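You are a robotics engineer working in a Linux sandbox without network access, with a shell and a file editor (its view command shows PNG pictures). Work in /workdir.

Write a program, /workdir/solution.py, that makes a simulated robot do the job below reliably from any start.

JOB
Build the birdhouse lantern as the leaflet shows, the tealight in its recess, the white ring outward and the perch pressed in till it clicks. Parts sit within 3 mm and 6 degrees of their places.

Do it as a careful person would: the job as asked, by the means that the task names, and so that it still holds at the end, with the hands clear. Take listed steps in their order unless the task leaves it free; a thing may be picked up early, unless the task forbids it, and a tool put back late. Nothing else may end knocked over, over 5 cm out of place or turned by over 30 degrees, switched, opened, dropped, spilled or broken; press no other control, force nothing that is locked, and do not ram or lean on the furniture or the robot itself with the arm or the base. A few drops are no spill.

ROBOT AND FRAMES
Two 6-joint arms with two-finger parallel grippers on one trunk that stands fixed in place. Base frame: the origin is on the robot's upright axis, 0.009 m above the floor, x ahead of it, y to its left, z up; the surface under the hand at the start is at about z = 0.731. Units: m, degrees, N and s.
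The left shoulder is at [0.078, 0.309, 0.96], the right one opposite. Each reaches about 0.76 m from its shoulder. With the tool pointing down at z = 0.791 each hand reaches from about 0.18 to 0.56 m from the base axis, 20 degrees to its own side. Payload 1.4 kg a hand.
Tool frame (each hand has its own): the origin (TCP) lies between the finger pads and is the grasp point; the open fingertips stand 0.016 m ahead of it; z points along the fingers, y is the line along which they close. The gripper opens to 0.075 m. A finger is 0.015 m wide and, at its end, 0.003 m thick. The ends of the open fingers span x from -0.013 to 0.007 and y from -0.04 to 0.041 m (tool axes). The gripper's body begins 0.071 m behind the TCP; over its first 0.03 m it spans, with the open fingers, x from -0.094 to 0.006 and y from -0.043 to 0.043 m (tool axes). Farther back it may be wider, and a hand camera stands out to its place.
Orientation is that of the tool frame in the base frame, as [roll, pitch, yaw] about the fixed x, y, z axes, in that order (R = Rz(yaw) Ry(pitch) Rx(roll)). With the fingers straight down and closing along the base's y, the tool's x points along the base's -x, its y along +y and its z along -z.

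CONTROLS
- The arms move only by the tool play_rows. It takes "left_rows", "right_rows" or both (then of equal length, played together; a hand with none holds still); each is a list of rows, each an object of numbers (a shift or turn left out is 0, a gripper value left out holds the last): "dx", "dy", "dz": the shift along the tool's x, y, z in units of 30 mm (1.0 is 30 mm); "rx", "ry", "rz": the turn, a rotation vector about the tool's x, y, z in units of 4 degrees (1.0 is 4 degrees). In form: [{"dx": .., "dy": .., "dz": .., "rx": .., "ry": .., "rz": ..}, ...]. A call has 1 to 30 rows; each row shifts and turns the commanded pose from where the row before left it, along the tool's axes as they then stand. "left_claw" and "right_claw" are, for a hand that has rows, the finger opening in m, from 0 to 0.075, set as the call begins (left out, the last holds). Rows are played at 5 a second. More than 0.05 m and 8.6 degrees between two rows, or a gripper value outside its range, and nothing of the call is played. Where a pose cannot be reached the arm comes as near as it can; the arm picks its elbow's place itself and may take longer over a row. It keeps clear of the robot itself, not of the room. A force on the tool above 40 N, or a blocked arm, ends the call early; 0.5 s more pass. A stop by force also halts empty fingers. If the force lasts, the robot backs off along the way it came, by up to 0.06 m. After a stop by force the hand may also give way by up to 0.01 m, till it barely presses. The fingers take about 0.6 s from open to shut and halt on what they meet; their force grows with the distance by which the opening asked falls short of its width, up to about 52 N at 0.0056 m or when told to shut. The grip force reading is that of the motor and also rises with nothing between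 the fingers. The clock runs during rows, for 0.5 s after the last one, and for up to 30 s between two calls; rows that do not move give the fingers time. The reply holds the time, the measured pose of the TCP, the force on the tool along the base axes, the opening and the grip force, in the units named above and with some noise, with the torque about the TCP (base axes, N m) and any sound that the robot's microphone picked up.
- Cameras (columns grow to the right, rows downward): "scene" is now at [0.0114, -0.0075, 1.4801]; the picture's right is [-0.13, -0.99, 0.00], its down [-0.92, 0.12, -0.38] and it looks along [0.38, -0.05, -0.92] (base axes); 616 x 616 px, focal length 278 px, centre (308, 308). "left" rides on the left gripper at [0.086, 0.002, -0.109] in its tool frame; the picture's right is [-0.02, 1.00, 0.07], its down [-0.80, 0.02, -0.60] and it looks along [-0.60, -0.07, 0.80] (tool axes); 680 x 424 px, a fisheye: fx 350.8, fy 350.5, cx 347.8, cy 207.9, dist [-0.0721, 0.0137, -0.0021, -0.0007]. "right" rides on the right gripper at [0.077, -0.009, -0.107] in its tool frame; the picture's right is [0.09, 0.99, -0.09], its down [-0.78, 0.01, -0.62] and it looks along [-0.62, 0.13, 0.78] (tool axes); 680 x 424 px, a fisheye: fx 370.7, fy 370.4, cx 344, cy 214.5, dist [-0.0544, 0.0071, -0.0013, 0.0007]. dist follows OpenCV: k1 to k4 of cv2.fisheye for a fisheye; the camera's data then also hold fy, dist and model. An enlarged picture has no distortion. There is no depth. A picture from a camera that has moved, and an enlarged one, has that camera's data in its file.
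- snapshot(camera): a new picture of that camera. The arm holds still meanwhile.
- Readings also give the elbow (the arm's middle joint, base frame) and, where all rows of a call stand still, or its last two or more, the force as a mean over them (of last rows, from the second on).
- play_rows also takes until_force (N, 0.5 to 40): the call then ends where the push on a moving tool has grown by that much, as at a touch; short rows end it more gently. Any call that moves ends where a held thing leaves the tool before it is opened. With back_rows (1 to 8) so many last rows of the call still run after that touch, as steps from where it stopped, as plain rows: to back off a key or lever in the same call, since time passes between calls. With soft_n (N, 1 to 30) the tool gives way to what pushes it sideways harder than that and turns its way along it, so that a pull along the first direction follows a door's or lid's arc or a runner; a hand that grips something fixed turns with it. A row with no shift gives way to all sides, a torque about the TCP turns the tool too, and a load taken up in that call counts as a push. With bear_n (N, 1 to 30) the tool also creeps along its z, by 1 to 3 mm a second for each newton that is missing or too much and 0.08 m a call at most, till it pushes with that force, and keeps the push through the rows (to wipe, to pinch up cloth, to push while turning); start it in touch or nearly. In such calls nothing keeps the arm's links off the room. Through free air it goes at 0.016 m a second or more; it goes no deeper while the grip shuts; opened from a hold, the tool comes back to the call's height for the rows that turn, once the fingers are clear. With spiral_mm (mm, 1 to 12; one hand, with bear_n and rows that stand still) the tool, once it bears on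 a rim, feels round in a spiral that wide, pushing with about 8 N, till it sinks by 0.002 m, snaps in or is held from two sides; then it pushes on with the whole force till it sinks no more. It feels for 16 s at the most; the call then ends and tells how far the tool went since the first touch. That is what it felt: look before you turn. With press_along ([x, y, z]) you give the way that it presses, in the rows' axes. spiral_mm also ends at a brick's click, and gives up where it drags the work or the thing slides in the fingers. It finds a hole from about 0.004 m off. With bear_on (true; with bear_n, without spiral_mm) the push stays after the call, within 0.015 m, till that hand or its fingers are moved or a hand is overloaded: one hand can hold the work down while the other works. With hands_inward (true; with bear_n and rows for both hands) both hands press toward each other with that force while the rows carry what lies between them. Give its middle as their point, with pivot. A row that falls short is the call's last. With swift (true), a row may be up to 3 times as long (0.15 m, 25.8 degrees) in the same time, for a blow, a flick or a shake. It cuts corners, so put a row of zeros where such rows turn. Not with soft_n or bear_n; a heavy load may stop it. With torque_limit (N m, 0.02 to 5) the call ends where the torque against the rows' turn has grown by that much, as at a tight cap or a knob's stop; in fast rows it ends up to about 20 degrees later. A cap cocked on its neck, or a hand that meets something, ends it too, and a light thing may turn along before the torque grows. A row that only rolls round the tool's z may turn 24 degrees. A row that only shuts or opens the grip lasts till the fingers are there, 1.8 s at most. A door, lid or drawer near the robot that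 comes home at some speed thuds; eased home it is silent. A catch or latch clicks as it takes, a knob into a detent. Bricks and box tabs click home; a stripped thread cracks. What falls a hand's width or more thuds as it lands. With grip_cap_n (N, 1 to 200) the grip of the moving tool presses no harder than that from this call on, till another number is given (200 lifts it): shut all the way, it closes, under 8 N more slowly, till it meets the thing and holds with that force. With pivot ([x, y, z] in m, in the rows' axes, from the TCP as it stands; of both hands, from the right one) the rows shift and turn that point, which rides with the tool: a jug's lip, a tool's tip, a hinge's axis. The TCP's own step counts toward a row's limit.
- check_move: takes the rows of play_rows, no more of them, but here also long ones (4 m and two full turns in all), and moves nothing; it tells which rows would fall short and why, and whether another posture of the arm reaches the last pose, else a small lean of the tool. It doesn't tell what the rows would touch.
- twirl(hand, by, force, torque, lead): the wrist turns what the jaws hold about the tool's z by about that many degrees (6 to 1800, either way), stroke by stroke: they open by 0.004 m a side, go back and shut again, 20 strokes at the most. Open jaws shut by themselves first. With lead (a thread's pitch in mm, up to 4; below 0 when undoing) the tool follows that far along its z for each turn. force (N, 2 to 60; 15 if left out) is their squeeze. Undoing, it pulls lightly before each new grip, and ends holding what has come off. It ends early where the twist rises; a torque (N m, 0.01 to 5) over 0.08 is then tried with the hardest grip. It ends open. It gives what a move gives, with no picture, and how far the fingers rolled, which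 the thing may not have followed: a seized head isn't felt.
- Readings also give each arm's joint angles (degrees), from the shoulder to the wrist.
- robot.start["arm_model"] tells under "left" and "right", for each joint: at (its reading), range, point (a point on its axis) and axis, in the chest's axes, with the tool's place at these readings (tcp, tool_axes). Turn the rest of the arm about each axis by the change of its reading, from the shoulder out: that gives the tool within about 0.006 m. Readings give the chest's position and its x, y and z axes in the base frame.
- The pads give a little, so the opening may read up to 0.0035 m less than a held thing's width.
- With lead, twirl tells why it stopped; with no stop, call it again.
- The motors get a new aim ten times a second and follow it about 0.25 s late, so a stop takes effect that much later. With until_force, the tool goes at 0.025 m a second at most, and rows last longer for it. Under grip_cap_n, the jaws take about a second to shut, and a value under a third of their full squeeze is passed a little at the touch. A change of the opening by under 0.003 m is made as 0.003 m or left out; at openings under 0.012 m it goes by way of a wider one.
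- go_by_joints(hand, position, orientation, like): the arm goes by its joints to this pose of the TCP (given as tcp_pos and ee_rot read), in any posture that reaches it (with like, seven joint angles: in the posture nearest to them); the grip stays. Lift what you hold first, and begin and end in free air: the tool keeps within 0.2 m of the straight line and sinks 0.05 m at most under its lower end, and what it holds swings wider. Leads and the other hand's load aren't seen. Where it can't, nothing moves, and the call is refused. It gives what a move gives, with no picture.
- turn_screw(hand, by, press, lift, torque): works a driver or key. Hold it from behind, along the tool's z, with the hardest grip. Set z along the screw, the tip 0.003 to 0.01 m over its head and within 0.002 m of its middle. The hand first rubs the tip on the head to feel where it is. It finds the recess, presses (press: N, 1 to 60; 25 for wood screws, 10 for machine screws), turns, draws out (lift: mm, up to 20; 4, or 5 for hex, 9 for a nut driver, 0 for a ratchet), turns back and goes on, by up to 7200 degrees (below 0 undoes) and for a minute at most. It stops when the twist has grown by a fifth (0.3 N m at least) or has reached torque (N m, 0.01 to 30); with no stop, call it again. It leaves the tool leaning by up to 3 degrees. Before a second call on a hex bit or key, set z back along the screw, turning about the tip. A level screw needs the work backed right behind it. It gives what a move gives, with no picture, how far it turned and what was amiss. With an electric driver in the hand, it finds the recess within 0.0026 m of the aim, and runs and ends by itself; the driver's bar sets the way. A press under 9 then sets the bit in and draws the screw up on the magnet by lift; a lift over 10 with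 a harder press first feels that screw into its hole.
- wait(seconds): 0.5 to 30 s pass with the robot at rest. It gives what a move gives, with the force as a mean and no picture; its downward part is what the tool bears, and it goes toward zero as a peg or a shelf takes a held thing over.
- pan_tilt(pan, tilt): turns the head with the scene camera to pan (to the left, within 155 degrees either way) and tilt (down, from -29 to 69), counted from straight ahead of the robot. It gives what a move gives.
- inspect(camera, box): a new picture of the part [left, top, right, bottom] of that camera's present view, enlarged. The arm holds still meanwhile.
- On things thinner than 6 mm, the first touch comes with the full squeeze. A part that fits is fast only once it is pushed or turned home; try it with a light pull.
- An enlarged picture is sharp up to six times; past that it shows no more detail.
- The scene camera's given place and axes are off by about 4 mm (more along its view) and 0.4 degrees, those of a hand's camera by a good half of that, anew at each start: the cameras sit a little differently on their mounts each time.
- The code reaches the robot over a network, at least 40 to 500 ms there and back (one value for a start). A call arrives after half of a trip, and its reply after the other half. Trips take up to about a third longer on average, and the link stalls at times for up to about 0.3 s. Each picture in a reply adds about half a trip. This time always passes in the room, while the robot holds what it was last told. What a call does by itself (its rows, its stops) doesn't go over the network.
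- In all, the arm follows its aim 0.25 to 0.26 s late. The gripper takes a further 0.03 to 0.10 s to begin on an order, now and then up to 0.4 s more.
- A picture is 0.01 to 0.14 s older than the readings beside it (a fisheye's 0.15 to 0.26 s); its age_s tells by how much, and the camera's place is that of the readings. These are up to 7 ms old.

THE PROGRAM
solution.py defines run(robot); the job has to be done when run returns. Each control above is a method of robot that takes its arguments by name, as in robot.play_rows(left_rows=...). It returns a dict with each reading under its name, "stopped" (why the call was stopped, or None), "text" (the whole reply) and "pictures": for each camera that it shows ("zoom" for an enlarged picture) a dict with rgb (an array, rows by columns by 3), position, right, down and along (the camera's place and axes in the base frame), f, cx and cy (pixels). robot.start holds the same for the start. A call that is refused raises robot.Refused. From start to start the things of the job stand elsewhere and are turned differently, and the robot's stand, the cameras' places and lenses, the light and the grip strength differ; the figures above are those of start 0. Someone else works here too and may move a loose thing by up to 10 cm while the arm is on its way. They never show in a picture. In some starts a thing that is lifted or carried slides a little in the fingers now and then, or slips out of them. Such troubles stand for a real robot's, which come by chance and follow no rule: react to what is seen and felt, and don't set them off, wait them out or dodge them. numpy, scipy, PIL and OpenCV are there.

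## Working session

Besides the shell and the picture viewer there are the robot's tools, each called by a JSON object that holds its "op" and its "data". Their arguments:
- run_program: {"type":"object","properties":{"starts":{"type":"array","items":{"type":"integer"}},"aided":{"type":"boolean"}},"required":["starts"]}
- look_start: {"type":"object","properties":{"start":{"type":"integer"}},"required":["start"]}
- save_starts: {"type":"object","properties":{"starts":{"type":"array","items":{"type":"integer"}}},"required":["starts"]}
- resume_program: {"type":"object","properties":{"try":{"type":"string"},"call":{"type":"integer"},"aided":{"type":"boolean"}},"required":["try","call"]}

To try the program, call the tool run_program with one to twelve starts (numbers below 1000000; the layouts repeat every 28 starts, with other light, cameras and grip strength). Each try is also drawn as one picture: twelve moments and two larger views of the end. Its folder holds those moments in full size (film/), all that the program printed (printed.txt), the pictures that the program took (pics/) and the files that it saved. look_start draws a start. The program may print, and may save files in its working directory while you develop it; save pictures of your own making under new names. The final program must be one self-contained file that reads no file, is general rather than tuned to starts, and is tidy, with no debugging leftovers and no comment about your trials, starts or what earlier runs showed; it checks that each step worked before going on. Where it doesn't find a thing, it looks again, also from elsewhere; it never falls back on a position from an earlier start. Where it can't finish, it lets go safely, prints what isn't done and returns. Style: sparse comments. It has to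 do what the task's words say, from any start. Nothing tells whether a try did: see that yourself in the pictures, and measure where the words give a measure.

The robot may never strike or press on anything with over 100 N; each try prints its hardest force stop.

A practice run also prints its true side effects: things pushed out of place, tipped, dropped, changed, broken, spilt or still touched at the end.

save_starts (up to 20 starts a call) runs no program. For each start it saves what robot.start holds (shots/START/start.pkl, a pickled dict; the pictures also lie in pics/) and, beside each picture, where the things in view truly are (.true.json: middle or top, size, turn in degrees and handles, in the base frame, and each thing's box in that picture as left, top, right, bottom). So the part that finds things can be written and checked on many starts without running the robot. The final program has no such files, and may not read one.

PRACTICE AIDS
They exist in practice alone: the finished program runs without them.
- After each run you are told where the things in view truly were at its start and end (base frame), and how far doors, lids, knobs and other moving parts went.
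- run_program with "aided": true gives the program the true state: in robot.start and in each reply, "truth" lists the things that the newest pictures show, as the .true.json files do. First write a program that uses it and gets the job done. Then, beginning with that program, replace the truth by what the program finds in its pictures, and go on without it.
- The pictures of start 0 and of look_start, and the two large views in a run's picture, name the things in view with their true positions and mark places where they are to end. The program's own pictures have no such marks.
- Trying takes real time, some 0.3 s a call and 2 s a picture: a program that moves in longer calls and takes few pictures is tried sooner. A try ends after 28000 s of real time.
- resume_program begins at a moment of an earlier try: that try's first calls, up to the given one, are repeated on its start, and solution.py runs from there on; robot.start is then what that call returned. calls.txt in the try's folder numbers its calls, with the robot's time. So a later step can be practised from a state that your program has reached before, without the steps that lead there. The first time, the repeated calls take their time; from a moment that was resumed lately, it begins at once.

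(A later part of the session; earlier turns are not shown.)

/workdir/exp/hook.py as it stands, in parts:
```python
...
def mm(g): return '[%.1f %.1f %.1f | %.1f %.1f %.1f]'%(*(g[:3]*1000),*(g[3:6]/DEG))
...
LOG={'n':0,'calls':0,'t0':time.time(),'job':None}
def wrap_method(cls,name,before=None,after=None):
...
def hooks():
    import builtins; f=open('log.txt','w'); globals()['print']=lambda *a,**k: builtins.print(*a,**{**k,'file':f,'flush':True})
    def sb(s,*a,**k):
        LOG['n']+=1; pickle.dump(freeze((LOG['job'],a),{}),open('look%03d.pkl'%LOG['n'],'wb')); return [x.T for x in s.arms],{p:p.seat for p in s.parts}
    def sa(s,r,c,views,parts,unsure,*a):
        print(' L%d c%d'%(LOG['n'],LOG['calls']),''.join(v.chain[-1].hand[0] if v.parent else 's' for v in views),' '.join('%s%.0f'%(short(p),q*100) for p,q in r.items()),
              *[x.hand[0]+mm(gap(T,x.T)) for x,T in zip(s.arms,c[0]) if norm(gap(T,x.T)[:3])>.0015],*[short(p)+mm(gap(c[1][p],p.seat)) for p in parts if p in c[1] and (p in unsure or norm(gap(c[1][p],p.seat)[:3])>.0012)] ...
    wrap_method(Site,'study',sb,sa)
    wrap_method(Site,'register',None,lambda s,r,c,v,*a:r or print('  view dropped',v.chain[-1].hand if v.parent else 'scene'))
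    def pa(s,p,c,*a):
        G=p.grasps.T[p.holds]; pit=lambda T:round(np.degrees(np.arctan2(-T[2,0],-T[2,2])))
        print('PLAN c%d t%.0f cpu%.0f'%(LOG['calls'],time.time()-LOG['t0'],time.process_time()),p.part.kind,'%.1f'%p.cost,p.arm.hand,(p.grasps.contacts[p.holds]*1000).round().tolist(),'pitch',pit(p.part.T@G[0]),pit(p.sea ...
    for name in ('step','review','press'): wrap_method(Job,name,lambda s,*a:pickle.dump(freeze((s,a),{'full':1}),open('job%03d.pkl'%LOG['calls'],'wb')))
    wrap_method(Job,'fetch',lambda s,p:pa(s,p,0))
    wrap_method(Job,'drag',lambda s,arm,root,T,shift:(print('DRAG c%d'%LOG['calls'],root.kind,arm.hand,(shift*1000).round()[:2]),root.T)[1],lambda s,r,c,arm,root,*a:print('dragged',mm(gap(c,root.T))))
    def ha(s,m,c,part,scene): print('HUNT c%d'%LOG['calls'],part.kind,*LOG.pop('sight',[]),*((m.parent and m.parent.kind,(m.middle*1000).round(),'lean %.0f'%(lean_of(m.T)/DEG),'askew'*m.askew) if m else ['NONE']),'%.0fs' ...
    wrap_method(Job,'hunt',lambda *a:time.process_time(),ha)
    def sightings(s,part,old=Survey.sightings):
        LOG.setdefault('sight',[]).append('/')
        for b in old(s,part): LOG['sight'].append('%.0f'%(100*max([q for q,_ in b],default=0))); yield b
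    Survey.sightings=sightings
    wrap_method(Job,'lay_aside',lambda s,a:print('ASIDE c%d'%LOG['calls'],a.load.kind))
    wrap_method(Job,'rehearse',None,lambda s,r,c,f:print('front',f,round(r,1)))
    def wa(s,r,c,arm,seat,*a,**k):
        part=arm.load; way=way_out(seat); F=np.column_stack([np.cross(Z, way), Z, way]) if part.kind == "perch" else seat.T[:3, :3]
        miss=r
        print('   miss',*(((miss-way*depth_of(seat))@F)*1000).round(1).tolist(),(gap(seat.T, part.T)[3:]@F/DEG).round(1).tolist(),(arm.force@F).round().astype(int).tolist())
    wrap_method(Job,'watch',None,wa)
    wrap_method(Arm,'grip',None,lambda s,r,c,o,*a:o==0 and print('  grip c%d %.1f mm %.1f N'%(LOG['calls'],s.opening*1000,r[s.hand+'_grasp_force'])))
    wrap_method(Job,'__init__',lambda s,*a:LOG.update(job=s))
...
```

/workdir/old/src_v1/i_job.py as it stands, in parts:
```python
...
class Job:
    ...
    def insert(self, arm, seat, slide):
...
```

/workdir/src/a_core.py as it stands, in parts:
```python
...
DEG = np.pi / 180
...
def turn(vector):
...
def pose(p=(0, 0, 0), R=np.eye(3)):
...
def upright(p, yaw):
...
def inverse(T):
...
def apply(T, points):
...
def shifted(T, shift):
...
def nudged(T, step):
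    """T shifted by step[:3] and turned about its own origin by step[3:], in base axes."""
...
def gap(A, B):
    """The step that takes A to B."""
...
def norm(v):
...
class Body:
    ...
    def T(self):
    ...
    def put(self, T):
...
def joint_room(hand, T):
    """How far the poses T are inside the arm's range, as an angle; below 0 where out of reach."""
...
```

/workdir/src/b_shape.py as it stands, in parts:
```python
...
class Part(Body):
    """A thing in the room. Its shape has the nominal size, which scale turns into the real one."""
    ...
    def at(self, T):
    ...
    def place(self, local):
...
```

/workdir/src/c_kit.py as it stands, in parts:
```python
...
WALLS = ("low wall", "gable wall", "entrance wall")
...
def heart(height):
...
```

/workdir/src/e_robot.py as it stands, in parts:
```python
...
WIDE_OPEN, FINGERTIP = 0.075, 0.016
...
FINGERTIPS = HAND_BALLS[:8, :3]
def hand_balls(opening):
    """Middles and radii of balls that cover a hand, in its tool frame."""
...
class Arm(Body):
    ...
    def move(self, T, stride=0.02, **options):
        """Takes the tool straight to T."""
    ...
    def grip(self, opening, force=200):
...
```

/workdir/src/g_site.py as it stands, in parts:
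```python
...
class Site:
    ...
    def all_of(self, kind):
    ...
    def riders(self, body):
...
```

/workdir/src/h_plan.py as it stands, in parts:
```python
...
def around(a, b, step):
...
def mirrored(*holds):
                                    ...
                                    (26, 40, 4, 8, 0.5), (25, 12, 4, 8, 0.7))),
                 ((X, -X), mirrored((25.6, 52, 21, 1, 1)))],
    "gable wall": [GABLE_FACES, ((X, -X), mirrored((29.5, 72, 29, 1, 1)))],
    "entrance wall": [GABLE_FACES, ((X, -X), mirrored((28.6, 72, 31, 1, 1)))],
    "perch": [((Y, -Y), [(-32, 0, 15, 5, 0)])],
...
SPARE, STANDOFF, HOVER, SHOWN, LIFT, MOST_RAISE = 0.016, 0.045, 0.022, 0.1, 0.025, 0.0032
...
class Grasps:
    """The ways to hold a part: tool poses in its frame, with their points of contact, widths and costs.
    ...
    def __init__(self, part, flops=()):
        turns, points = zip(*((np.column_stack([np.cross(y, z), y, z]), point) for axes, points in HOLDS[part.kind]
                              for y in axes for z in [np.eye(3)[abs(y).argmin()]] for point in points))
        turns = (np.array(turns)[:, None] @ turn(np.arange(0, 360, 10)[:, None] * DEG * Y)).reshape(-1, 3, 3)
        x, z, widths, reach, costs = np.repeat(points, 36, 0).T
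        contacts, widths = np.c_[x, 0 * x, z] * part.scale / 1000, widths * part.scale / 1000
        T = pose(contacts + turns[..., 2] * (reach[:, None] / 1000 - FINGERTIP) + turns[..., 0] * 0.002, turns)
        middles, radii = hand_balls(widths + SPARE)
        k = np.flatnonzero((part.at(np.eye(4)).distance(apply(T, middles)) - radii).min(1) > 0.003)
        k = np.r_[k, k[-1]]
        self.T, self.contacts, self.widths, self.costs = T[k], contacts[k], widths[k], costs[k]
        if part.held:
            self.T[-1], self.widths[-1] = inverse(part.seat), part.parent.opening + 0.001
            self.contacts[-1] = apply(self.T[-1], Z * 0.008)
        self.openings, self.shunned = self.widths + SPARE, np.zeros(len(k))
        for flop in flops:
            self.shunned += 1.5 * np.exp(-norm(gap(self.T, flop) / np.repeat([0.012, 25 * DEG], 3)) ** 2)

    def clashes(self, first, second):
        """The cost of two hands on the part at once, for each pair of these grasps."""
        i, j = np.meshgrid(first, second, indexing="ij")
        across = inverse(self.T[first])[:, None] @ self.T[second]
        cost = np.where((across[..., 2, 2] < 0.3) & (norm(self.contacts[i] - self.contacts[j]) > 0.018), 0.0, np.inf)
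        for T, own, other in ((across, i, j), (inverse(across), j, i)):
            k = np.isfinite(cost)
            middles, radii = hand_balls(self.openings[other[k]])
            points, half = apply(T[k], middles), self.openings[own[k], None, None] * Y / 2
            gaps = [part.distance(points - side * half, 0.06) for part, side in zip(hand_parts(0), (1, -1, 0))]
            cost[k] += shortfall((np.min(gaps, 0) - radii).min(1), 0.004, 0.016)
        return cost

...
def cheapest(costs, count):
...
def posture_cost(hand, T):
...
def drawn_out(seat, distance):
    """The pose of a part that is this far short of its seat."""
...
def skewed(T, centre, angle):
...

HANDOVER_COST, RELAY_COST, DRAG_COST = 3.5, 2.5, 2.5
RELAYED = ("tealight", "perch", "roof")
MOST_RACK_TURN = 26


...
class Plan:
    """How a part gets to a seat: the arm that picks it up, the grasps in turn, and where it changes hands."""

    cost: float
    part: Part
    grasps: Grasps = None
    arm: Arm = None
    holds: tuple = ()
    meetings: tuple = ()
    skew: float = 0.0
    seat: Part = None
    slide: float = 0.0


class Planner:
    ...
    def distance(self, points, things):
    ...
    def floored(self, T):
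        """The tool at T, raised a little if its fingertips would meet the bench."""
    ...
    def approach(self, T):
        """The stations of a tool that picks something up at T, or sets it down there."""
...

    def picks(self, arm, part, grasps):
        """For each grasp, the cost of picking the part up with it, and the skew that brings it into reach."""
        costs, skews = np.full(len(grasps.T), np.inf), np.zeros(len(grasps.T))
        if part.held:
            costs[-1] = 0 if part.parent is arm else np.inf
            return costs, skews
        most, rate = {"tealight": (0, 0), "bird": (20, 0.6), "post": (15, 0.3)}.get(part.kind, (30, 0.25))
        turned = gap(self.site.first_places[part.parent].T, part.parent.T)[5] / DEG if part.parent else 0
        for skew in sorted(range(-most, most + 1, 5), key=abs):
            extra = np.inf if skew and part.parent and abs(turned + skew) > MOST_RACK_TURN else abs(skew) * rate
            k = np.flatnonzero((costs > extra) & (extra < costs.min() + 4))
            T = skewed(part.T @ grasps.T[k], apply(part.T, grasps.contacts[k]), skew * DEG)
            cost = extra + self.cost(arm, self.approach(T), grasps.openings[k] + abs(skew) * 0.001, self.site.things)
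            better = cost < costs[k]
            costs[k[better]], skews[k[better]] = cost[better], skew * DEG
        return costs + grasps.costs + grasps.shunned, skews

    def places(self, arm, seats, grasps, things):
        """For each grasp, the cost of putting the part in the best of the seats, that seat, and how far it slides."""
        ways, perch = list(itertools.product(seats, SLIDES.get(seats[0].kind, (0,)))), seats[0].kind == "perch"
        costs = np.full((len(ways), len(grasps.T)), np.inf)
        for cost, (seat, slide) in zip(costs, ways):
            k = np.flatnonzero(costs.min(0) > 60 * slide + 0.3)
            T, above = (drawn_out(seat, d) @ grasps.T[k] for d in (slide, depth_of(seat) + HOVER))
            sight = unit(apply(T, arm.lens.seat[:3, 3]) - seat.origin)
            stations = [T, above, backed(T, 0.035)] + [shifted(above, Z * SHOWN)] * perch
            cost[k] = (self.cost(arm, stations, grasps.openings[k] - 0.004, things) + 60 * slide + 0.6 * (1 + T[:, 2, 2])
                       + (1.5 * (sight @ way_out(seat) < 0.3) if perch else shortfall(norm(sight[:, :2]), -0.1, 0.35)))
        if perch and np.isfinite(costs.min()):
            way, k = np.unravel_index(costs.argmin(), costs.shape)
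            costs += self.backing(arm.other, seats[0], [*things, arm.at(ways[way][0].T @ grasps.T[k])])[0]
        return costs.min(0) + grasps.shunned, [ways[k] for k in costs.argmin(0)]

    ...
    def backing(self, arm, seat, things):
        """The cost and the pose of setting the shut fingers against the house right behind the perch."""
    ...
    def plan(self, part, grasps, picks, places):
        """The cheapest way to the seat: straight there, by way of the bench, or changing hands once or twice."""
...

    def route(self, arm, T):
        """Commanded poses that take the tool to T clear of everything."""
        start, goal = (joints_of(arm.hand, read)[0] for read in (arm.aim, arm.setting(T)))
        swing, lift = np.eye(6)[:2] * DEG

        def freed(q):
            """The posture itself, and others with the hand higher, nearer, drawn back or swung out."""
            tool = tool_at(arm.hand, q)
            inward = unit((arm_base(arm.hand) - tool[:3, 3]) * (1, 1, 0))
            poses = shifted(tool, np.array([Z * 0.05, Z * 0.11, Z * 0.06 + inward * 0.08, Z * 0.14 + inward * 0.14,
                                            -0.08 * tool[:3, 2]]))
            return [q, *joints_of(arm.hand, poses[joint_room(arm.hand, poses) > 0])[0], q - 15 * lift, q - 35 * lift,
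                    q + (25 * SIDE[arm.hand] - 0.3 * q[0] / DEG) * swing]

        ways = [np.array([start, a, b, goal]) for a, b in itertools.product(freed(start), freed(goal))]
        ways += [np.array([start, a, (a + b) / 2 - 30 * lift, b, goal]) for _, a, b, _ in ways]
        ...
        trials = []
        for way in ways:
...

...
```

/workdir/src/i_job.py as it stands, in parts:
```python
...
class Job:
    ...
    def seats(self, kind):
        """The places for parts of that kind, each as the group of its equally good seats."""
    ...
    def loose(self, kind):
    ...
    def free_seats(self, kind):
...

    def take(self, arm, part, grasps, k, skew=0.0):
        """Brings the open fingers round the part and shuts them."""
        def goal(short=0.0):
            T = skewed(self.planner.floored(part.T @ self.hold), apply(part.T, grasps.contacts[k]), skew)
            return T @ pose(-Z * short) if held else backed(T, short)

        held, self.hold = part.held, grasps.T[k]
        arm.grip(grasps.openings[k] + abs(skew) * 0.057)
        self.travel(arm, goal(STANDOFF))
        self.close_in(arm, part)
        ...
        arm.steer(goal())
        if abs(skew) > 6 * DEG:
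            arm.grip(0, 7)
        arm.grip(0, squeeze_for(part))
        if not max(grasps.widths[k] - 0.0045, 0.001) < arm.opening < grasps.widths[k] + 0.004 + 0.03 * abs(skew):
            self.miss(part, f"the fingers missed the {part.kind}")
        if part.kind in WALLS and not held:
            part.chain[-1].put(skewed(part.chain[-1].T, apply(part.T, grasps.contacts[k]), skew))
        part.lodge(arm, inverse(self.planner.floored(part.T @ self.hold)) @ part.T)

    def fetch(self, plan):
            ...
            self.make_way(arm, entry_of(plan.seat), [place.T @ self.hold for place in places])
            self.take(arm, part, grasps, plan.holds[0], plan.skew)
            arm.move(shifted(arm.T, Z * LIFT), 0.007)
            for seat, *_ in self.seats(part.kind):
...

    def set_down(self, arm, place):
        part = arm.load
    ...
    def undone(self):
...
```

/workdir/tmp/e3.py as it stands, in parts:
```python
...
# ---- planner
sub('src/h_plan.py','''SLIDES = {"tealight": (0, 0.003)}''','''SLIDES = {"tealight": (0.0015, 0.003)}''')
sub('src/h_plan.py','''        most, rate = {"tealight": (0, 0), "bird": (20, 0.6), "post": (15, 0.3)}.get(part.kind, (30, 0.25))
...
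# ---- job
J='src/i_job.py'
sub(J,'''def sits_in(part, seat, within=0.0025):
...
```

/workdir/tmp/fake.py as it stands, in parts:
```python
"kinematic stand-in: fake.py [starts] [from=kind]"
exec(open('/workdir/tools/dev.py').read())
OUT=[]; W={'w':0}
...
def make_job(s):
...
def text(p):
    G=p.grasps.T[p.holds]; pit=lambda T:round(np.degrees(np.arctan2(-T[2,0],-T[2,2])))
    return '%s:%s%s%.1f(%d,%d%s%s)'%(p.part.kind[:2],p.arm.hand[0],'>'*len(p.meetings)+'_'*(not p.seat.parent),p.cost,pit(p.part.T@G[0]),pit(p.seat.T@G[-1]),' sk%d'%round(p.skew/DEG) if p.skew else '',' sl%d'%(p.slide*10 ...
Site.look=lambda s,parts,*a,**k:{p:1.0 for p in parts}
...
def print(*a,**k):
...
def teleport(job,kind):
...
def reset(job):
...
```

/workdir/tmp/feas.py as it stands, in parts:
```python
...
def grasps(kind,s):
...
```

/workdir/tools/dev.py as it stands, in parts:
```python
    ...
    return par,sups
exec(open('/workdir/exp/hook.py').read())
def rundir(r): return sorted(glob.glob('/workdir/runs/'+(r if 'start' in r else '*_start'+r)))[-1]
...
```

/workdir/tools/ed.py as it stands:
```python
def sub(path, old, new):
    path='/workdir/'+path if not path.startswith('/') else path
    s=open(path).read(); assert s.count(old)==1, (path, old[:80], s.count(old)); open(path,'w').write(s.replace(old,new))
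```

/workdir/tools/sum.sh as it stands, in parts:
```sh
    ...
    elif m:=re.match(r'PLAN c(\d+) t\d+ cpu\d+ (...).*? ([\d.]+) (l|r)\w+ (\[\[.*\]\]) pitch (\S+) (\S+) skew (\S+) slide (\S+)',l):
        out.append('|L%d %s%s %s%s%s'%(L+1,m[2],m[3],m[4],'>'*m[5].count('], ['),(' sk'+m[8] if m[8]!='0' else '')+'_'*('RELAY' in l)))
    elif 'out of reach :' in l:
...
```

View /workdir/tmp/a.png

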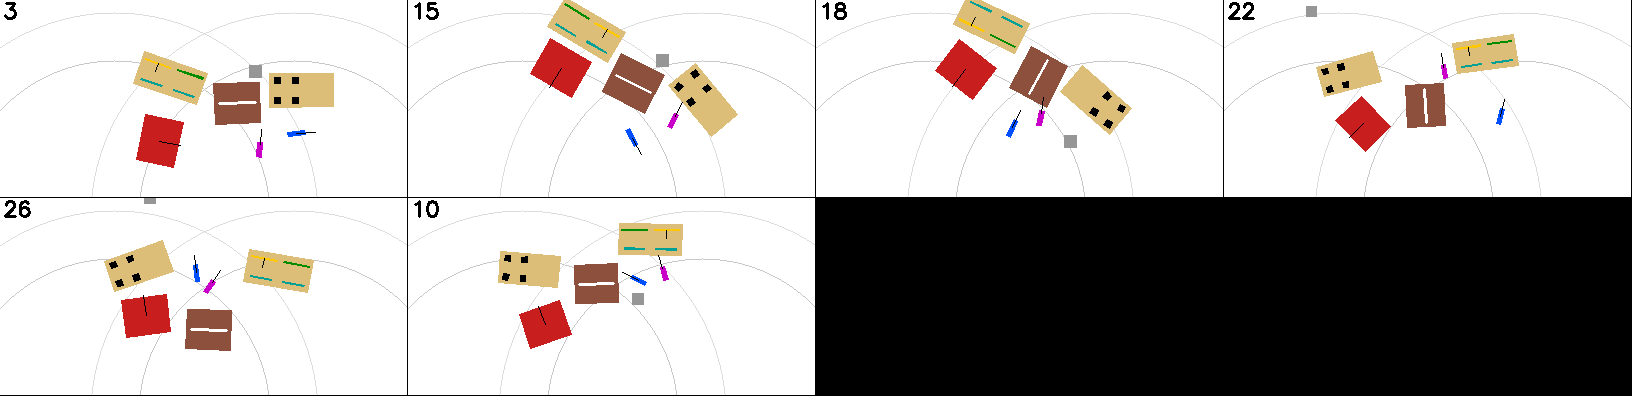

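```bash
cd /workdir && cat > tmp/eh.py <<'E'
__name__='x'; exec(open('/workdir/tmp/fake.py').read())
for s,kind in ((15,'gable wall'),(18,'low wall'),(22,'gable wall'),(22,'entrance wall'),(18,'entrance wall'),(10,'entrance wall')):
    job=make_job(s); reset(job)
    while job.undone()[0]!=kind: teleport(job,job.undone()[0])
    job.front=job.front or 1
    for part in job.loose(kind):
        g=Grasps(part); e=np.flatnonzero(g.widths>0.01); pit=np.degrees(np.arccos(-g.T[e,2,2])).round()
        print(s,kind,len(e),'pitches',np.unique(pit))
        for arm in job.site.arms:
            c,sk=job.planner.picks(arm,part,g); T=part.T@g.T[e]; room=np.min([joint_room(arm.hand,t) for t in job.planner.approach(T)],0)/DEG
            gaps,r=job.planner.gaps(arm,T,g.openings[e],job.site.things)
            k=np.argsort(-room)[:4]
            print('  ',arm.hand,'face %.1f'%c[g.widths<.01].min(),'edge %.1f'%c[e].min(),[(int(pit[i]),round(room[i]),round(gaps[i,r>.005].min()*1000)) for i in k])
    pl={arm:job.planner.places(arm,job.free_seats(kind)[0],g,job.site.things) for arm in job.site.arms}
    for arm in job.site.arms:
        b=cheapest(pl[arm][0]+g.costs,60); cl=g.clashes(e,b); print('   place',arm.hand,pl[arm][0].min().round(1),pl[arm][0][e].min().round(1),'compatible',np.isfinite(cl).any(1).mean().round(2))
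E
python3 tmp/eh.py
```

```text
15 gable wall 0 pitches []Traceback (most recent call last):
  File "/workdir/tmp/eh.py", line 13, in <module>
    print('  ',arm.hand,'face %.1f'%c[g.widths<.01].min(),'edge %.1f'%c[e].min(),[(int(pit[i]),round(room[i]),round(gaps[i,r>.005].min()*1000)) for i in k])
                                                                      ~~~~~~~~^^
    return umr_minimum(a, axis, None, out, keepdims, initial, where)
ValueError: zero-size array to reduction operation minimum which has no identity
```

```bash
cd /workdir && cat > tmp/e4.py <<'E'
import sys,re; sys.path.insert(0,'/workdir/tools')
from ed import sub
P='src/h_plan.py'; J='src/i_job.py'
s=open('/workdir/'+P).read()
a=s.index('    def picks(self'); b=s.index('    def places(self')
s=s[:a]+'''    def skews(self, part):
        """The turns and leans that the shutting fingers may give a part, with their costs. A rack turns along."""
        most, rate = {"tealight": (0, 0), "bird": (20, 0.6), "post": (15, 0.3)}.get(part.kind, (30, 0.3))
        yaws, leans = np.arange(-most, most + 1, 5) * DEG, [0]
        if part.parent:
            turned = gap(self.site.first_places[part.parent].T, part.parent.T)[5]
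            yaws = yaws[(yaws == 0) | (abs(turned + yaws) < MOST_RACK_TURN)]
            if part.kind in WALLS:
                leans += [side * SLOT_PLAY - part.T[2, 1] for side in (1, -1)]
        return sorted((abs(yaw) / DEG * rate + 8 * abs(lean), (yaw, lean)) for yaw in yaws for lean in leans)

    def picks(self, arm, part, grasps):
        """For each grasp, the cost of picking the part up with it, and the skew that brings it into reach."""
        costs, skews = np.full(len(grasps.T), np.inf), np.zeros((len(grasps.T), 2))
        if part.held:
            costs[-1] = 0 if part.parent is arm else np.inf
            return costs, skews
        for extra, skew in self.skews(part):
            k = np.flatnonzero((costs > extra) & (extra < costs.min() + 4))
            T, openings = grasps.skewed(part, k, *skew)
            cost = extra + self.cost(arm, self.approach(T), openings, self.site.things)
            better = cost < costs[k]
            costs[k[better]], skews[k[better]] = cost[better], skew
        return costs + grasps.costs + grasps.shunned, skews

'''+s[b:]
open('/workdir/'+P,'w').write(s)
sub(P,'MOST_RACK_TURN = 26\n','MOST_RACK_TURN, SLOT_PLAY = 26 * DEG, 5.5 * DEG\n')
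sub(P,'    skew: float = 0.0\n','    skew: tuple = (0, 0)\n')
sub(P,'''    def clashes(self, first, second):''','''    def skewed(self, part, k, yaw, lean):
        """Tool poses and openings for grasps that turn the part about their contacts and lean it about its foot."""
        T = skewed(part.T @ pose(R=turn(X * lean)) @ self.T[k], apply(part.T, self.contacts[k]), yaw)
        return T, np.minimum(self.openings[k] + 0.057 * abs(yaw) + 2 * abs(lean) * self.contacts[k, 2], WIDE_OPEN)

    def clashes(self, first, second):''')
sub(P,'''        middles, radii = hand_balls(widths + SPARE)
        k = np.flatnonzero((part.at(np.eye(4)).distance(apply(T, middles)) - radii).min(1) > 0.003)
''','''        edgewise = (part.kind in WALLS) & (widths > 0.01)
        openings = widths + np.where(edgewise, 0.011, SPARE)
        middles, radii = hand_balls(openings)
        gaps = (part.at(np.eye(4)).distance(apply(T, middles)) - radii).min(1)
        k = np.flatnonzero(gaps > np.where(edgewise, 0.0008, 0.003))
''')
sub(P,'''        self.T, self.contacts, self.widths, self.costs = T[k], contacts[k], widths[k], costs[k]
        if part.held:
            self.T[-1], self.widths[-1] = inverse(part.seat), part.parent.opening + 0.001
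            self.contacts[-1] = apply(self.T[-1], Z * 0.008)
        self.openings, self.shunned = self.widths + SPARE, np.zeros(len(k))
''','''        self.T, self.contacts, self.widths, self.openings, self.costs = T[k], contacts[k], widths[k], openings[k], costs[k]
        if part.held:
            self.T[-1], self.openings[-1] = inverse(part.seat), part.parent.opening + SPARE
            self.contacts[-1] = apply(self.T[-1], Z * 0.008)
        self.shunned = np.zeros(len(k))
''')
sub(P,'mirrored((25.6, 52, 21, 1, 1))','mirrored((25.3, 51, 21.8, 1, 4), (25.3, 53, 21.8, 1, 4))')
sub(P,'mirrored((29.5, 72, 29, 1, 1))','mirrored((29.2, 71, 29.6, 1, 4), (29.2, 73, 29.6, 1, 4))')
sub(P,'mirrored((28.6, 72, 31, 1, 1))','mirrored((28, 70, 32, 1, 4), (28, 74, 32, 1, 4))')
sub(J,'''    def take(self, arm, part, grasps, k, skew=0.0):''','''    def take(self, arm, part, grasps, k, skew=(0, 0)):''')
sub(J,'''            T = skewed(self.planner.floored(part.T @ self.hold), apply(part.T, grasps.contacts[k]), skew)
''','''            T = self.planner.floored(grasps.skewed(part, k, *skew)[0])
''')
sub(J,'''        held, self.hold = part.held, grasps.T[k]
        arm.grip(grasps.openings[k] + abs(skew) * 0.057)
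''','''        held, yaw, self.hold = part.held, skew[0], grasps.T[k]
        arm.grip(grasps.skewed(part, k, *skew)[1])
''')
sub(J,'''        if abs(skew) > 6 * DEG:''','''        if abs(yaw) > 6 * DEG:''')
sub(J,'0.03 * abs(skew):','0.03 * abs(yaw):')
sub(J,'grasps.contacts[k]), skew))','grasps.contacts[k]), yaw))')
sub('exp/hook.py',"round(p.skew/DEG)","'%d/%d'%tuple(np.round(p.skew/DEG))")
sub('tools/sum.sh',"m[8]!='0'","m[8]!='0/0'")
sub('tmp/fake.py',"' sk%d'%round(p.skew/DEG) if p.skew else ''","(' sk%d/%d'%tuple(np.round(p.skew/DEG)) if p.skew.any() else '')+' EDGE'*int(p.part.kind in WALLS and p.grasps.widths[p.holds].max()>.01)")
E
python3 tmp/e4.py; python3 tmp/eh.py
```

```text
15 gable wall 0 pitches []Traceback (most recent call last):
  File "/workdir/tmp/eh.py", line 13, in <module>
    print('  ',arm.hand,'face %.1f'%c[g.widths<.01].min(),'edge %.1f'%c[e].min(),[(int(pit[i]),round(room[i]),round(gaps[i,r>.005].min()*1000)) for i in k])
                                                                      ~~~~~~~~^^
    return umr_minimum(a, axis, None, out, keepdims, initial, where)
ValueError: zero-size array to reduction operation minimum which has no identity
```

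```bash
cd /workdir && cat > tmp/eh2.py <<'E'
exec(open('/workdir/tools/dev.py').read())
print(heart(0).round(1).tolist()); print((FINGERTIPS*1000).round(1).tolist())
part=Part('gable wall',np.eye(4))
for spare in (.007,.011):
 for z in (69,71,73,75):
  out=[]
  for a in range(40,141,10):
    R=np.column_stack([np.cross(X,-Z),X,-Z])@turn(Y*a*DEG); T=pose(np.array([29.2,0,z])/1000+R[:,2]*(.001-FINGERTIP)+R[:,0]*.002,R)
    m,r=hand_balls(.0296+spare); d=part.distance(apply(T,m))-r; out.append(round(d.min()*1000,1))
  print(spare,z,np.array(out))
E
python3 tmp/eh2.py
```

```text
[[-0.0, 5.3], [-0.2, 6.3], [-1.4, 8.9], [-4.1, 11.5], [-8.1, 12.6], [-12.4, 11.6], [-15.7, 8.5], [-17.0, 4.2], [-15.7, -0.3], [-12.4, -4.5], [-8.1, -8.4], [-4.1, -11.9], [-1.4, -15.0], [-0.2, -17.2], [0.0, -18.0], [0.2, -17.2], [1.4, -15.0], [4.1, -11.9], [8.1, -8.4], [12.4, -4.5], [15.7, -0.3], [17.0, 4.2], [15.7, 8.5], [12.4, 11.6], [8.1, 12.6], [4.1, 11.5], [1.4, 8.9], [0.2, 6.3]]
[[-5.0, 0.5, 16.0], [-5.0, 3.0, 16.0], [-5.0, -0.5, 16.0], [-5.0, -3.0, 16.0], [6.0, 0.5, 16.0], [6.0, 3.0, 16.0], [6.0, -0.5, 16.0], [6.0, -3.0, 16.0]]
0.007 69 [-1.7 -0.4 -0.4  0.2 -0.1 -0.2 -0.  -1.5 -2.4 -4.3 -2.1]
0.007 71 [-2.6 -1.6 -0.4 -0.1 -0.1 -0.2 -0.  -1.  -2.4 -4.3 -2.1]
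0.007 73 [-2.6 -2.3 -2.  -1.2 -1.  -1.1 -1.2 -0.7 -2.4 -4.3 -2.1]
0.007 75 [-2.6 -2.3 -2.3 -1.3 -2.2 -1.5 -2.1 -0.7 -1.6 -4.3 -2.1]
0.011 69 [-2.1 -0.4 -0.4  0.2 -0.1 -0.2 -0.  -1.1 -2.4 -4.3 -2.1]
0.011 71 [-2.6 -1.8 -0.7 -0.6 -0.1 -0.2 -0.  -0.5 -2.4 -4.3 -2.1]
0.011 73 [-2.6 -2.3 -2.1 -1.3 -1.4 -1.2 -1.2 -0.7 -1.6 -4.3 -2.1]
0.011 75 [-2.6 -2.3 -2.3 -1.3 -2.2 -1.5 -2.1 -0.7 -1.6 -4.3 -2.1]
```

```bash
cd /workdir && python3 - <<'E'
import sys; sys.path.insert(0,'/workdir/tools')
from ed import sub
P='src/h_plan.py'
sub(P,'np.where(edgewise, 0.0008, 0.003)','np.where(edgewise, -0.0007, 0.003)')
sub(P,'np.where(edgewise, 0.011, SPARE)','np.where(edgewise, 0.009, SPARE)')
sub(P,'mirrored((25.3, 51, 21.8, 1, 4), (25.3, 53, 21.8, 1, 4))','mirrored((25.3, 50, 21.8, 1, 5), (25.3, 54, 21.8, 1, 5))')
sub(P,'mirrored((29.2, 71, 29.6, 1, 4), (29.2, 73, 29.6, 1, 4))','mirrored((29.2, 70, 29.6, 1, 5), (29.2, 74, 29.6, 1, 5))')
sub(P,'mirrored((28, 70, 32, 1, 4), (28, 74, 32, 1, 4))','mirrored((28, 70, 32, 1, 5), (28, 74, 32, 1, 5))')
E
python3 tmp/eh.py; (python3 tmp/fake.py 15 22 12 2 low ent gab > tmp/o1 & python3 tmp/fake.py 18 10 14 16 low ent gab > tmp/o2; wait); cat tmp/o1 tmp/o2
```

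```text
15 gable wall 85 pitches [  0.  50.  60.  70.  80.  90. 100. 110. 120. 130. 140.]
   left face inf edge inf [(80, 33, -10), (80, 33, -15), (70, 26, -23), (90, 24, -35)]
   right face inf edge inf [(90, -47, -35), (90, -47, -40), (80, -50, -10), (80, -50, -15)]
   place left inf inf compatible 0.0
   place right 0.1 inf compatible 0.95
18 low wall 113 pitches [  0.  10.  40.  50.  60.  70.  80.  90. 100. 110. 120. 130. 140. 180.]
   left face inf edge inf [(80, 32, -33), (80, 32, -37), (80, 30, -33), (80, 30, -37)]
   right face 4.3 edge inf [(80, -6, -33), (80, -7, -37), (90, -7, -58), (90, -7, -62)]
18 low wall 113 pitches [  0.  10.  40.  50.  60.  70.  80.  90. 100. 110. 120. 130. 140. 180.]
   left face inf edge inf [(80, 25, -33), (80, 25, -37), (90, 23, -58), (90, 23, -62)]
   right face inf edge inf [(90, -55, -58), (90, -55, -62), (80, -55, -33), (80, -55, -37)]
   place left inf inf compatible 0.0
   place right 0.1 4.1 compatible 0.91
22 gable wall 89 pitches [  0.  60.  70.  80.  90. 100. 110. 120. 130. 180.]
   left face inf edge inf [(90, -31, -45), (90, -31, -49), (80, -32, -20), (80, -32, -24)]
   right face 7.4 edge 13.7 [(70, 40, 3), (70, 40, 3), (80, 20, -20), (80, 20, -20)]
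   place left 0.0 2.7 compatible 0.91
   place right 0.1 inf compatible 0.96
22 entrance wall 121 pitches [  0.  50.  60.  70.  80.  90. 100. 110. 120. 130. 180.]
   left face 4.6 edge 11.8 [(90, 9, -45), (90, 9, -49), (80, 9, -20), (80, 9, -24)]
   right face 6.4 edge 11.7 [(70, 43, 6), (70, 43, 3), (70, 41, 6), (70, 41, 3)]
   place left 0.0 2.8 compatible 0.91
   place right 0.1 1.6 compatible 0.91
18 entrance wall 133 pitches [  0.  40.  50.  60.  70.  80.  90. 100. 110. 120. 130. 140. 180.]
   left face 8.6 edge 11.1 [(70, 51, -22), (70, 51, -19), (70, 43, -4), (70, 43, -8)]
   right face inf edge inf [(90, -42, -37), (90, -42, -41), (80, -44, -12), (80, -44, -17)]
   place left 0.1 inf compatible 0.82
   place right 0.1 2.4 compatible 0.91
10 entrance wall 121 pitches [  0.  50.  60.  70.  80.  90. 100. 110. 120. 130. 180.]
   left face inf edge inf [(90, -12, -44), (90, -12, -48), (80, -13, -19), (80, -13, -23)]
   right face 6.7 edge 11.5 [(70, 52, -1), (70, 51, -4), (70, 48, 4), (70, 48, 1)]
   place left 0.3 1.8 compatible 0.9
   place right 0.7 1.8 compatible 0.89
15 lo:r3.4(50,50 sk0/-6) lo:l8.6(60,60 sk-20/-6 sl10) e <<THERE IS NO WAY TO TAKE THE GABLE WALL TO ITS PLACE>> 9s
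22 l l en:l5.6(70,70 sk5/6) ga:r7.3(60,60 sk20/6) 11s
12 lo:l2.1(30,30 sk0/-6) l en:l>>10.1(40,50 sk0/6) ga:l5.2(70,70 sk0/6 sl20) 13s
2 l l en:r13.0(60,60 sk-25/6) ga:r3.2(70,70 sk0/6 sl10) 10s
18 lo:r7.1(70,70 sk0/6 sl30) <<THERE IS NO WAY TO TAKE THE LOW WALL TO ITS PLACE>> en:l9.3(70,70 sk-20/-6) ga:l5.2(40,40 sk-5/-6) 10s
10 lo:r3.3(50,50 sk-5/-6) lo:r2.7(50,50 sk0/-6) en:r>>14.0(70,70 sk-10/6 sl10) tightl-0 LIMIT ga:r5.6(70,70 sk-5/6 sl10) 12s
14 lo:l2.6(30,30 sk0/-6) l en:r>4.6(50,60) g 13s
16 l lo:r2.1(-20,-20 sl10) en:r4.7(50,50 sk-5/6) g 11s
```

```bash
cd /workdir && cat > tmp/tug.py <<'E'
__name__='x'; exec(open('/workdir/tmp/fake.py').read())
for s in map(int,sys.argv[1:]):
    job=make_job(s); reset(job); site=job.site; pl=job.planner
    while job.undone()[0]!='low wall': teleport(job,job.undone()[0])
    rack=site.all_of('wall rack')[0]; walls=[p for p in site.riders(rack) if p is not rack]; G={p:Grasps(p) for p in walls}; home=rack.seat
    def reach(p):
        g=G[p]; k=np.flatnonzero((g.widths<.01)&(g.T[:,2,2]<-.3)&(g.contacts[:,2]>.06))
        return min((np.max([posture_cost(a.hand,t) for t in pl.approach(g.skewed(p,k,0,l-p.T[2,1])[0])],0)+g.costs[k]).min() for a in site.arms for l in (SLOT_PLAY,-SLOT_PLAY))
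    res=[]
    for yaw in range(-24,25,8):
        for sh in [0*X]+[w*.04 for w in around(X,Y,30)]+[w*.02 for w in around(X,Y,45)]:
            rack.seat=shifted(home@upright(0*Z,yaw*DEG),sh); c=[reach(p) for p in walls]
            d={t.kind:t.distance(rack.place(rack.shape.points)).min() for t in site.things if rack not in t.chain}; d['clut']=site.clutter[0].distance(rack.place(rack.shape.points)).min() if site.clutter else 1
            res.append((sum(np.minimum(c,20)),yaw,(sh[:2]*1000).round(),np.round(c,1),[k for k in d if d[k]<0.002]))
    res.sort(key=lambda r:r[0]); print(s,[p.kind[:3] for p in walls],'now',[r[3] for r in res if r[1]==0 and not r[2].any()])
    for r in res[:2]+[r for r in res if not r[4]][:2]: print('  ',*r[1:])
E
python3 tmp/tug.py 15 18 2 10 22 12 13 16
```

```text
15 ['low', 'low', 'gab', 'ent'] now [array([inf, 0. , inf, 0.1])]
   -24 [-35. -20.] [0.  0.  0.6 0. ] ['floor', 'roof']
   -24 [-40.   0.] [0.  0.  0.8 0. ] ['floor', 'roof']
   -16 [-14. -14.] [0.5 0.  4.8 0. ] []
   -24 [ -0. -20.] [0.5 0.  inf 0. ] []
18 ['low', 'low', 'gab', 'ent'] now [array([1.8, inf, 0. , inf])]
   -24 [-35.  20.] [ 0. inf  0.  0.] ['roof']
   -24 [-40.   0.] [ 0. inf  0.  0.] []
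   -24 [-40.   0.] [ 0. inf  0.  0.] []
   -16 [-35.  20.] [0.  inf 0.  0.1] []
2 ['low', 'low', 'gab', 'ent'] now [array([0.3, 0.2, inf, inf])]
   -24 [-35.  20.] [0. 0. 0. 0.] []
   -24 [-40.   0.] [0. 0. 0. 0.] []
   -24 [-35.  20.] [0. 0. 0. 0.] []
   -24 [-40.   0.] [0. 0. 0. 0.] []
10 ['low', 'low', 'gab', 'ent'] now [array([0.4, 5. , inf, inf])]
   -24 [-20.  35.] [0. 0. 0. 0.] ['perch']
   -24 [-35.  20.] [0. 0. 0. 0.] ['perch']
   -24 [-20. -35.] [0. 0. 0. 0.] []
   -24 [-14. -14.] [0. 0. 0. 0.] []
22 ['low', 'low', 'gab', 'ent'] now [array([0. , 0.3, inf, 2.7])]
   -24 [ 0. 40.] [0. 0. 0. 0.] []
   -24 [-20.  35.] [0. 0. 0. 0.] ['perch']
   -24 [ 0. 40.] [0. 0. 0. 0.] []
   -24 [-35.  20.] [0. 0. 0. 0.] []
12 ['low', 'low', 'gab', 'ent'] now [array([0. , 0. , 0.6, 0. ])]
   -24 [0. 0.] [0. 0. 0. 0.] []
   -24 [20. 35.] [0. 0. 0. 0.] []
   -24 [0. 0.] [0. 0. 0. 0.] []
   -24 [20. 35.] [0. 0. 0. 0.] []
13 ['low', 'low', 'gab', 'ent'] now [array([0. , 0.5, 0.6, inf])]
   -24 [0. 0.] [0. 0. 0. 0.] []
   -24 [-20.  35.] [0. 0. 0. 0.] []
   -24 [0. 0.] [0. 0. 0. 0.] []
   -24 [-20.  35.] [0. 0. 0. 0.] []
16 ['low', 'low', 'gab', 'ent'] now [array([0. , 0. , 3.9, 0.3])]
   -24 [0. 0.] [0. 0. 0. 0.] []
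   -24 [40.  0.] [0. 0. 0. 0.] []
   -24 [0. 0.] [0. 0. 0. 0.] []
   -24 [40.  0.] [0. 0. 0. 0.] []
```

```bash
cd /workdir && cat > tmp/e5.py <<'E'
import sys,re; sys.path.insert(0,'/workdir/tools')
from ed import sub
P='src/h_plan.py'; J='src/i_job.py'
sub(P,'''    def route(self, arm, T):''','''    def tug(self, arm, rack):
        """Tool poses that move a rack by the part that is held in it, if that brings the rest into better reach.

        The rack goes back near its first place before it is empty.
        """
        first, home, things = self.site.first_places[rack].T, rack.seat, [t for t in self.site.things if not t.held]
        rest = {part: Grasps(part) for part in self.site.riders(rack) if part is not rack}
        others, (usual, most) = [t for t in things if rack not in t.chain] + self.site.clutter, RACK_TURNS[rack.kind]

        def burden(limit=np.inf):
            total = (TUG_COST + 2 if rest else 50) * (abs(gap(first, rack.T)[5]) > MOST_RACK_TURN)
            for part, grasps in rest.items():
                if total < limit:
                    k = np.flatnonzero((grasps.costs < 0.4) & (grasps.T[:, 2, 2] < -0.4))
                    stations = self.approach(part.T @ grasps.T[k])[::2]
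                    total += min(8, *(self.cost(a, stations, grasps.openings[k], things).min() for a in self.site.arms))
            return total

        best, choice = burden() - TUG_COST, ()
        shifts = [0 * X, *(0.018 * way for way in around(X, Y, 45)), *(0.036 * way for way in around(X, Y, 30))]
        steps = [gap(home, shifted(first @ upright(0 * Z, yaw * DEG), shift))
                 for shift in shifts for yaw in (*np.linspace(-usual, usual, 7), -most, most)]
        for effort, step in sorted((norm(step * np.repeat([20, 2], 3)), tuple(step)) for step in steps):
            way = nudged(home, np.linspace(0, 1, 5)[:, None] * step)
            gaps = np.min([thing.distance(apply(way, rack.shape.points * rack.scale)) for thing in others], (0, 2))
            if effort < best and gaps.min() >= min(gaps[0], 0.004):
                rack.seat, tools = way[-1], way[1:] @ inverse(home) @ arm.T
                cost = effort + posture_cost(arm.hand, tools).max() / 4
                cost += self.cost(arm, self.approach(tools[-1:])[::3], arm.opening, things)[0] / 2
                cost += burden(best - cost)
                if cost < best:
                    best, choice = cost, tools
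        rack.seat = home
        return choice

    def route(self, arm, T):''')
sub(P,'HANDOVER_COST, RELAY_COST, DRAG_COST = 3.5, 2.5, 2.5','HANDOVER_COST, RELAY_COST, DRAG_COST, TUG_COST = 3.5, 2.5, 2.5, 4')
sub(P,'MOST_RACK_TURN, SLOT_PLAY = 26 * DEG, 5.5 * DEG\n','''# how far a rack may be left turned, and how far for a while (degrees)
RACK_TURNS = {"post rack": (9, 9), "wall rack": (21, 38)}
MOST_RACK_TURN, SLOT_PLAY = 26 * DEG, 5.5 * DEG
''')
sub(J,'''            self.take(arm, part, grasps, plan.holds[0], plan.skew)
''','''            rack = part.parent
            self.take(arm, part, grasps, plan.holds[0], plan.skew)
            if rack:
                self.tug(arm, rack)
''')
sub(J,'''    def set_down(self, arm, place):''','''    def tug(self, arm, rack):
        tools, start = self.planner.tug(arm, rack), arm.T
        if len(tools):
            for T in tools:
                arm.move(T, 0.003)
            arm.move(nudged(arm.T, 0.05 * gap(arm.T, start)), 0.003)
            rack.put(nudged(rack.T, gap(rack.T, arm.T @ inverse(start) @ rack.T) * (1, 1, 0, 0, 0, 1)))

    def set_down(self, arm, place):''')
sub('exp/hook.py',"    wrap_method(Job,'rehearse'","""    wrap_method(Job,'tug',lambda s,a,r:(r.T,LOG['calls']),lambda s,_,c,a,r:LOG['calls']>c[1] and print('TUG c%d'%c[1],mm(gap(c[0],r.T))))
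    wrap_method(Job,'rehearse'""")
sub('tmp/fake.py',"SAFE=[]","wrap_method(Job,'tug',lambda s,a,r:r.T,lambda s,_,c,a,r:norm(g:=gap(c,r.T))>1e-4 and OUT.append('TUG(%d %d %d)'%(*(g[:2]*1000),g[5]/DEG)))\nSAFE=[]")
E
python3 tmp/e5.py; (python3 tmp/fake.py 15 22 13 2 6 21 pos low ent gab > tmp/o1 & python3 tmp/fake.py 18 10 20 16 24 8 pos low ent gab > tmp/o2; wait); cat tmp/o1 tmp/o2
cat > tmp/d3.py <<'E'
__name__='x'; exec(open('/workdir/tmp/fake.py').read())
for s,kind in ((3,'perch'),(18,'roof')):
  for front in (1,-1):
    job=make_job(s); reset(job); job.front=front; pl=job.planner
    while job.undone()[0]!=kind: teleport(job,job.undone()[0])
    part=job.loose(kind)[0]; g=Grasps(part); seats=job.free_seats(kind)[0]; things=[t for t in job.site.things if t is not part]
    for arm in job.site.arms:
        print(s,front,arm.hand,'pick %.1f'%pl.picks(arm,part,g)[0].min(),'place %.1f'%pl.places(arm,seats,g,things)[0].min(),*(['back %.1f'%pl.backing(arm,seats[0],things)[0]] if kind=='perch' else []),
              'room',np.max([np.min([joint_room(arm.hand,drawn_out(t,d)@g.T) for d in (0,.03)],0) for t in seats])/DEG)
E
python3 tmp/d3.py
```

```text
15 p p p p lo:r3.4(50,50 sk0/-6) lo:l8.6(60,60 sk-20/-6 sl10) e <<THERE IS NO WAY TO TAKE THE GABLE WALL TO ITS PLACE>> 19s
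22 p p p p l TUG(-29 -16 36) l e g 18s
13 p p p p l TUG(-17 29 6) lo:l2.3(60,60 sl10) en:r7.8(70,70 sk-20/6) TUG(-31 -23 -7) g 19s
2 p p p po:l2.1(40,40) l TUG(-33 0 -36) l e g TUG(-1 0 14) 19s
6 p TUG(-17 0 -2) po:r2.3(60,60) po:r3.9(60,60) po:l4.8(60,60) l lo:r>5.3(-40,40 sl10) e g 23s
21 p TUG(-29 17 2) p po:l1.6(60,60) po:l>>9.7(60,50) l lo:r>5.2(-40,50 sl10) e g 20s
18 p p p p lo:r7.1(70,70 sk0/6 sl30) <<THERE IS NO WAY TO TAKE THE LOW WALL TO ITS PLACE>> en:l9.3(70,70 sk-20/-6) ga:l5.2(40,40 sk-5/-6) 19s
10 p p p p lo:r3.3(50,50 sk-5/-6) TUG(-15 -9 -15) l en:r>>9.2(60,70 sl10) tightl-1 LIMIT ga:r2.0(60,60 sk0/6) 19s
20 p p po:r7.9(50,50 sk-15/0) po:l>>9.1(40,60) l lo:r5.2(40,40 sl30) en:r4.9(20,20 sk5/6) ga:r3.1(50,50 sk5/6) 22s
16 p p p p l TUG(-17 0 -6) lo:r2.1(40,40) TUG(0 -29 -13) en:r2.1(40,40) g 18s
24 p TUG(-29 -17 8) p p po:l>>8.1(40,40) l l e ga:r3.9(60,60) 22s
8 p p p po:l6.4(50,50 sk-5/0) l lo:r2.8(30,30 sl20) en:r2.0(30,30) g 23s
3 1 left pick 3.5 place inf back inf room 46.15053721323661
3 1 right pick 5.9 place inf back inf room 55.695546968736465
3 -1 left pick 3.5 place inf back 0.1 room 45.79862177344781
3 -1 right pick 5.9 place inf back 0.1 room 60.45989196443121
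18 1 left pick 0.0 place inf room -31.525996128581752
18 1 right pick inf place 0.1 room 50.712531865736715
18 -1 left pick 0.0 place inf room -31.525996128581752
18 -1 right pick inf place 0.1 room 50.712531865736715
```

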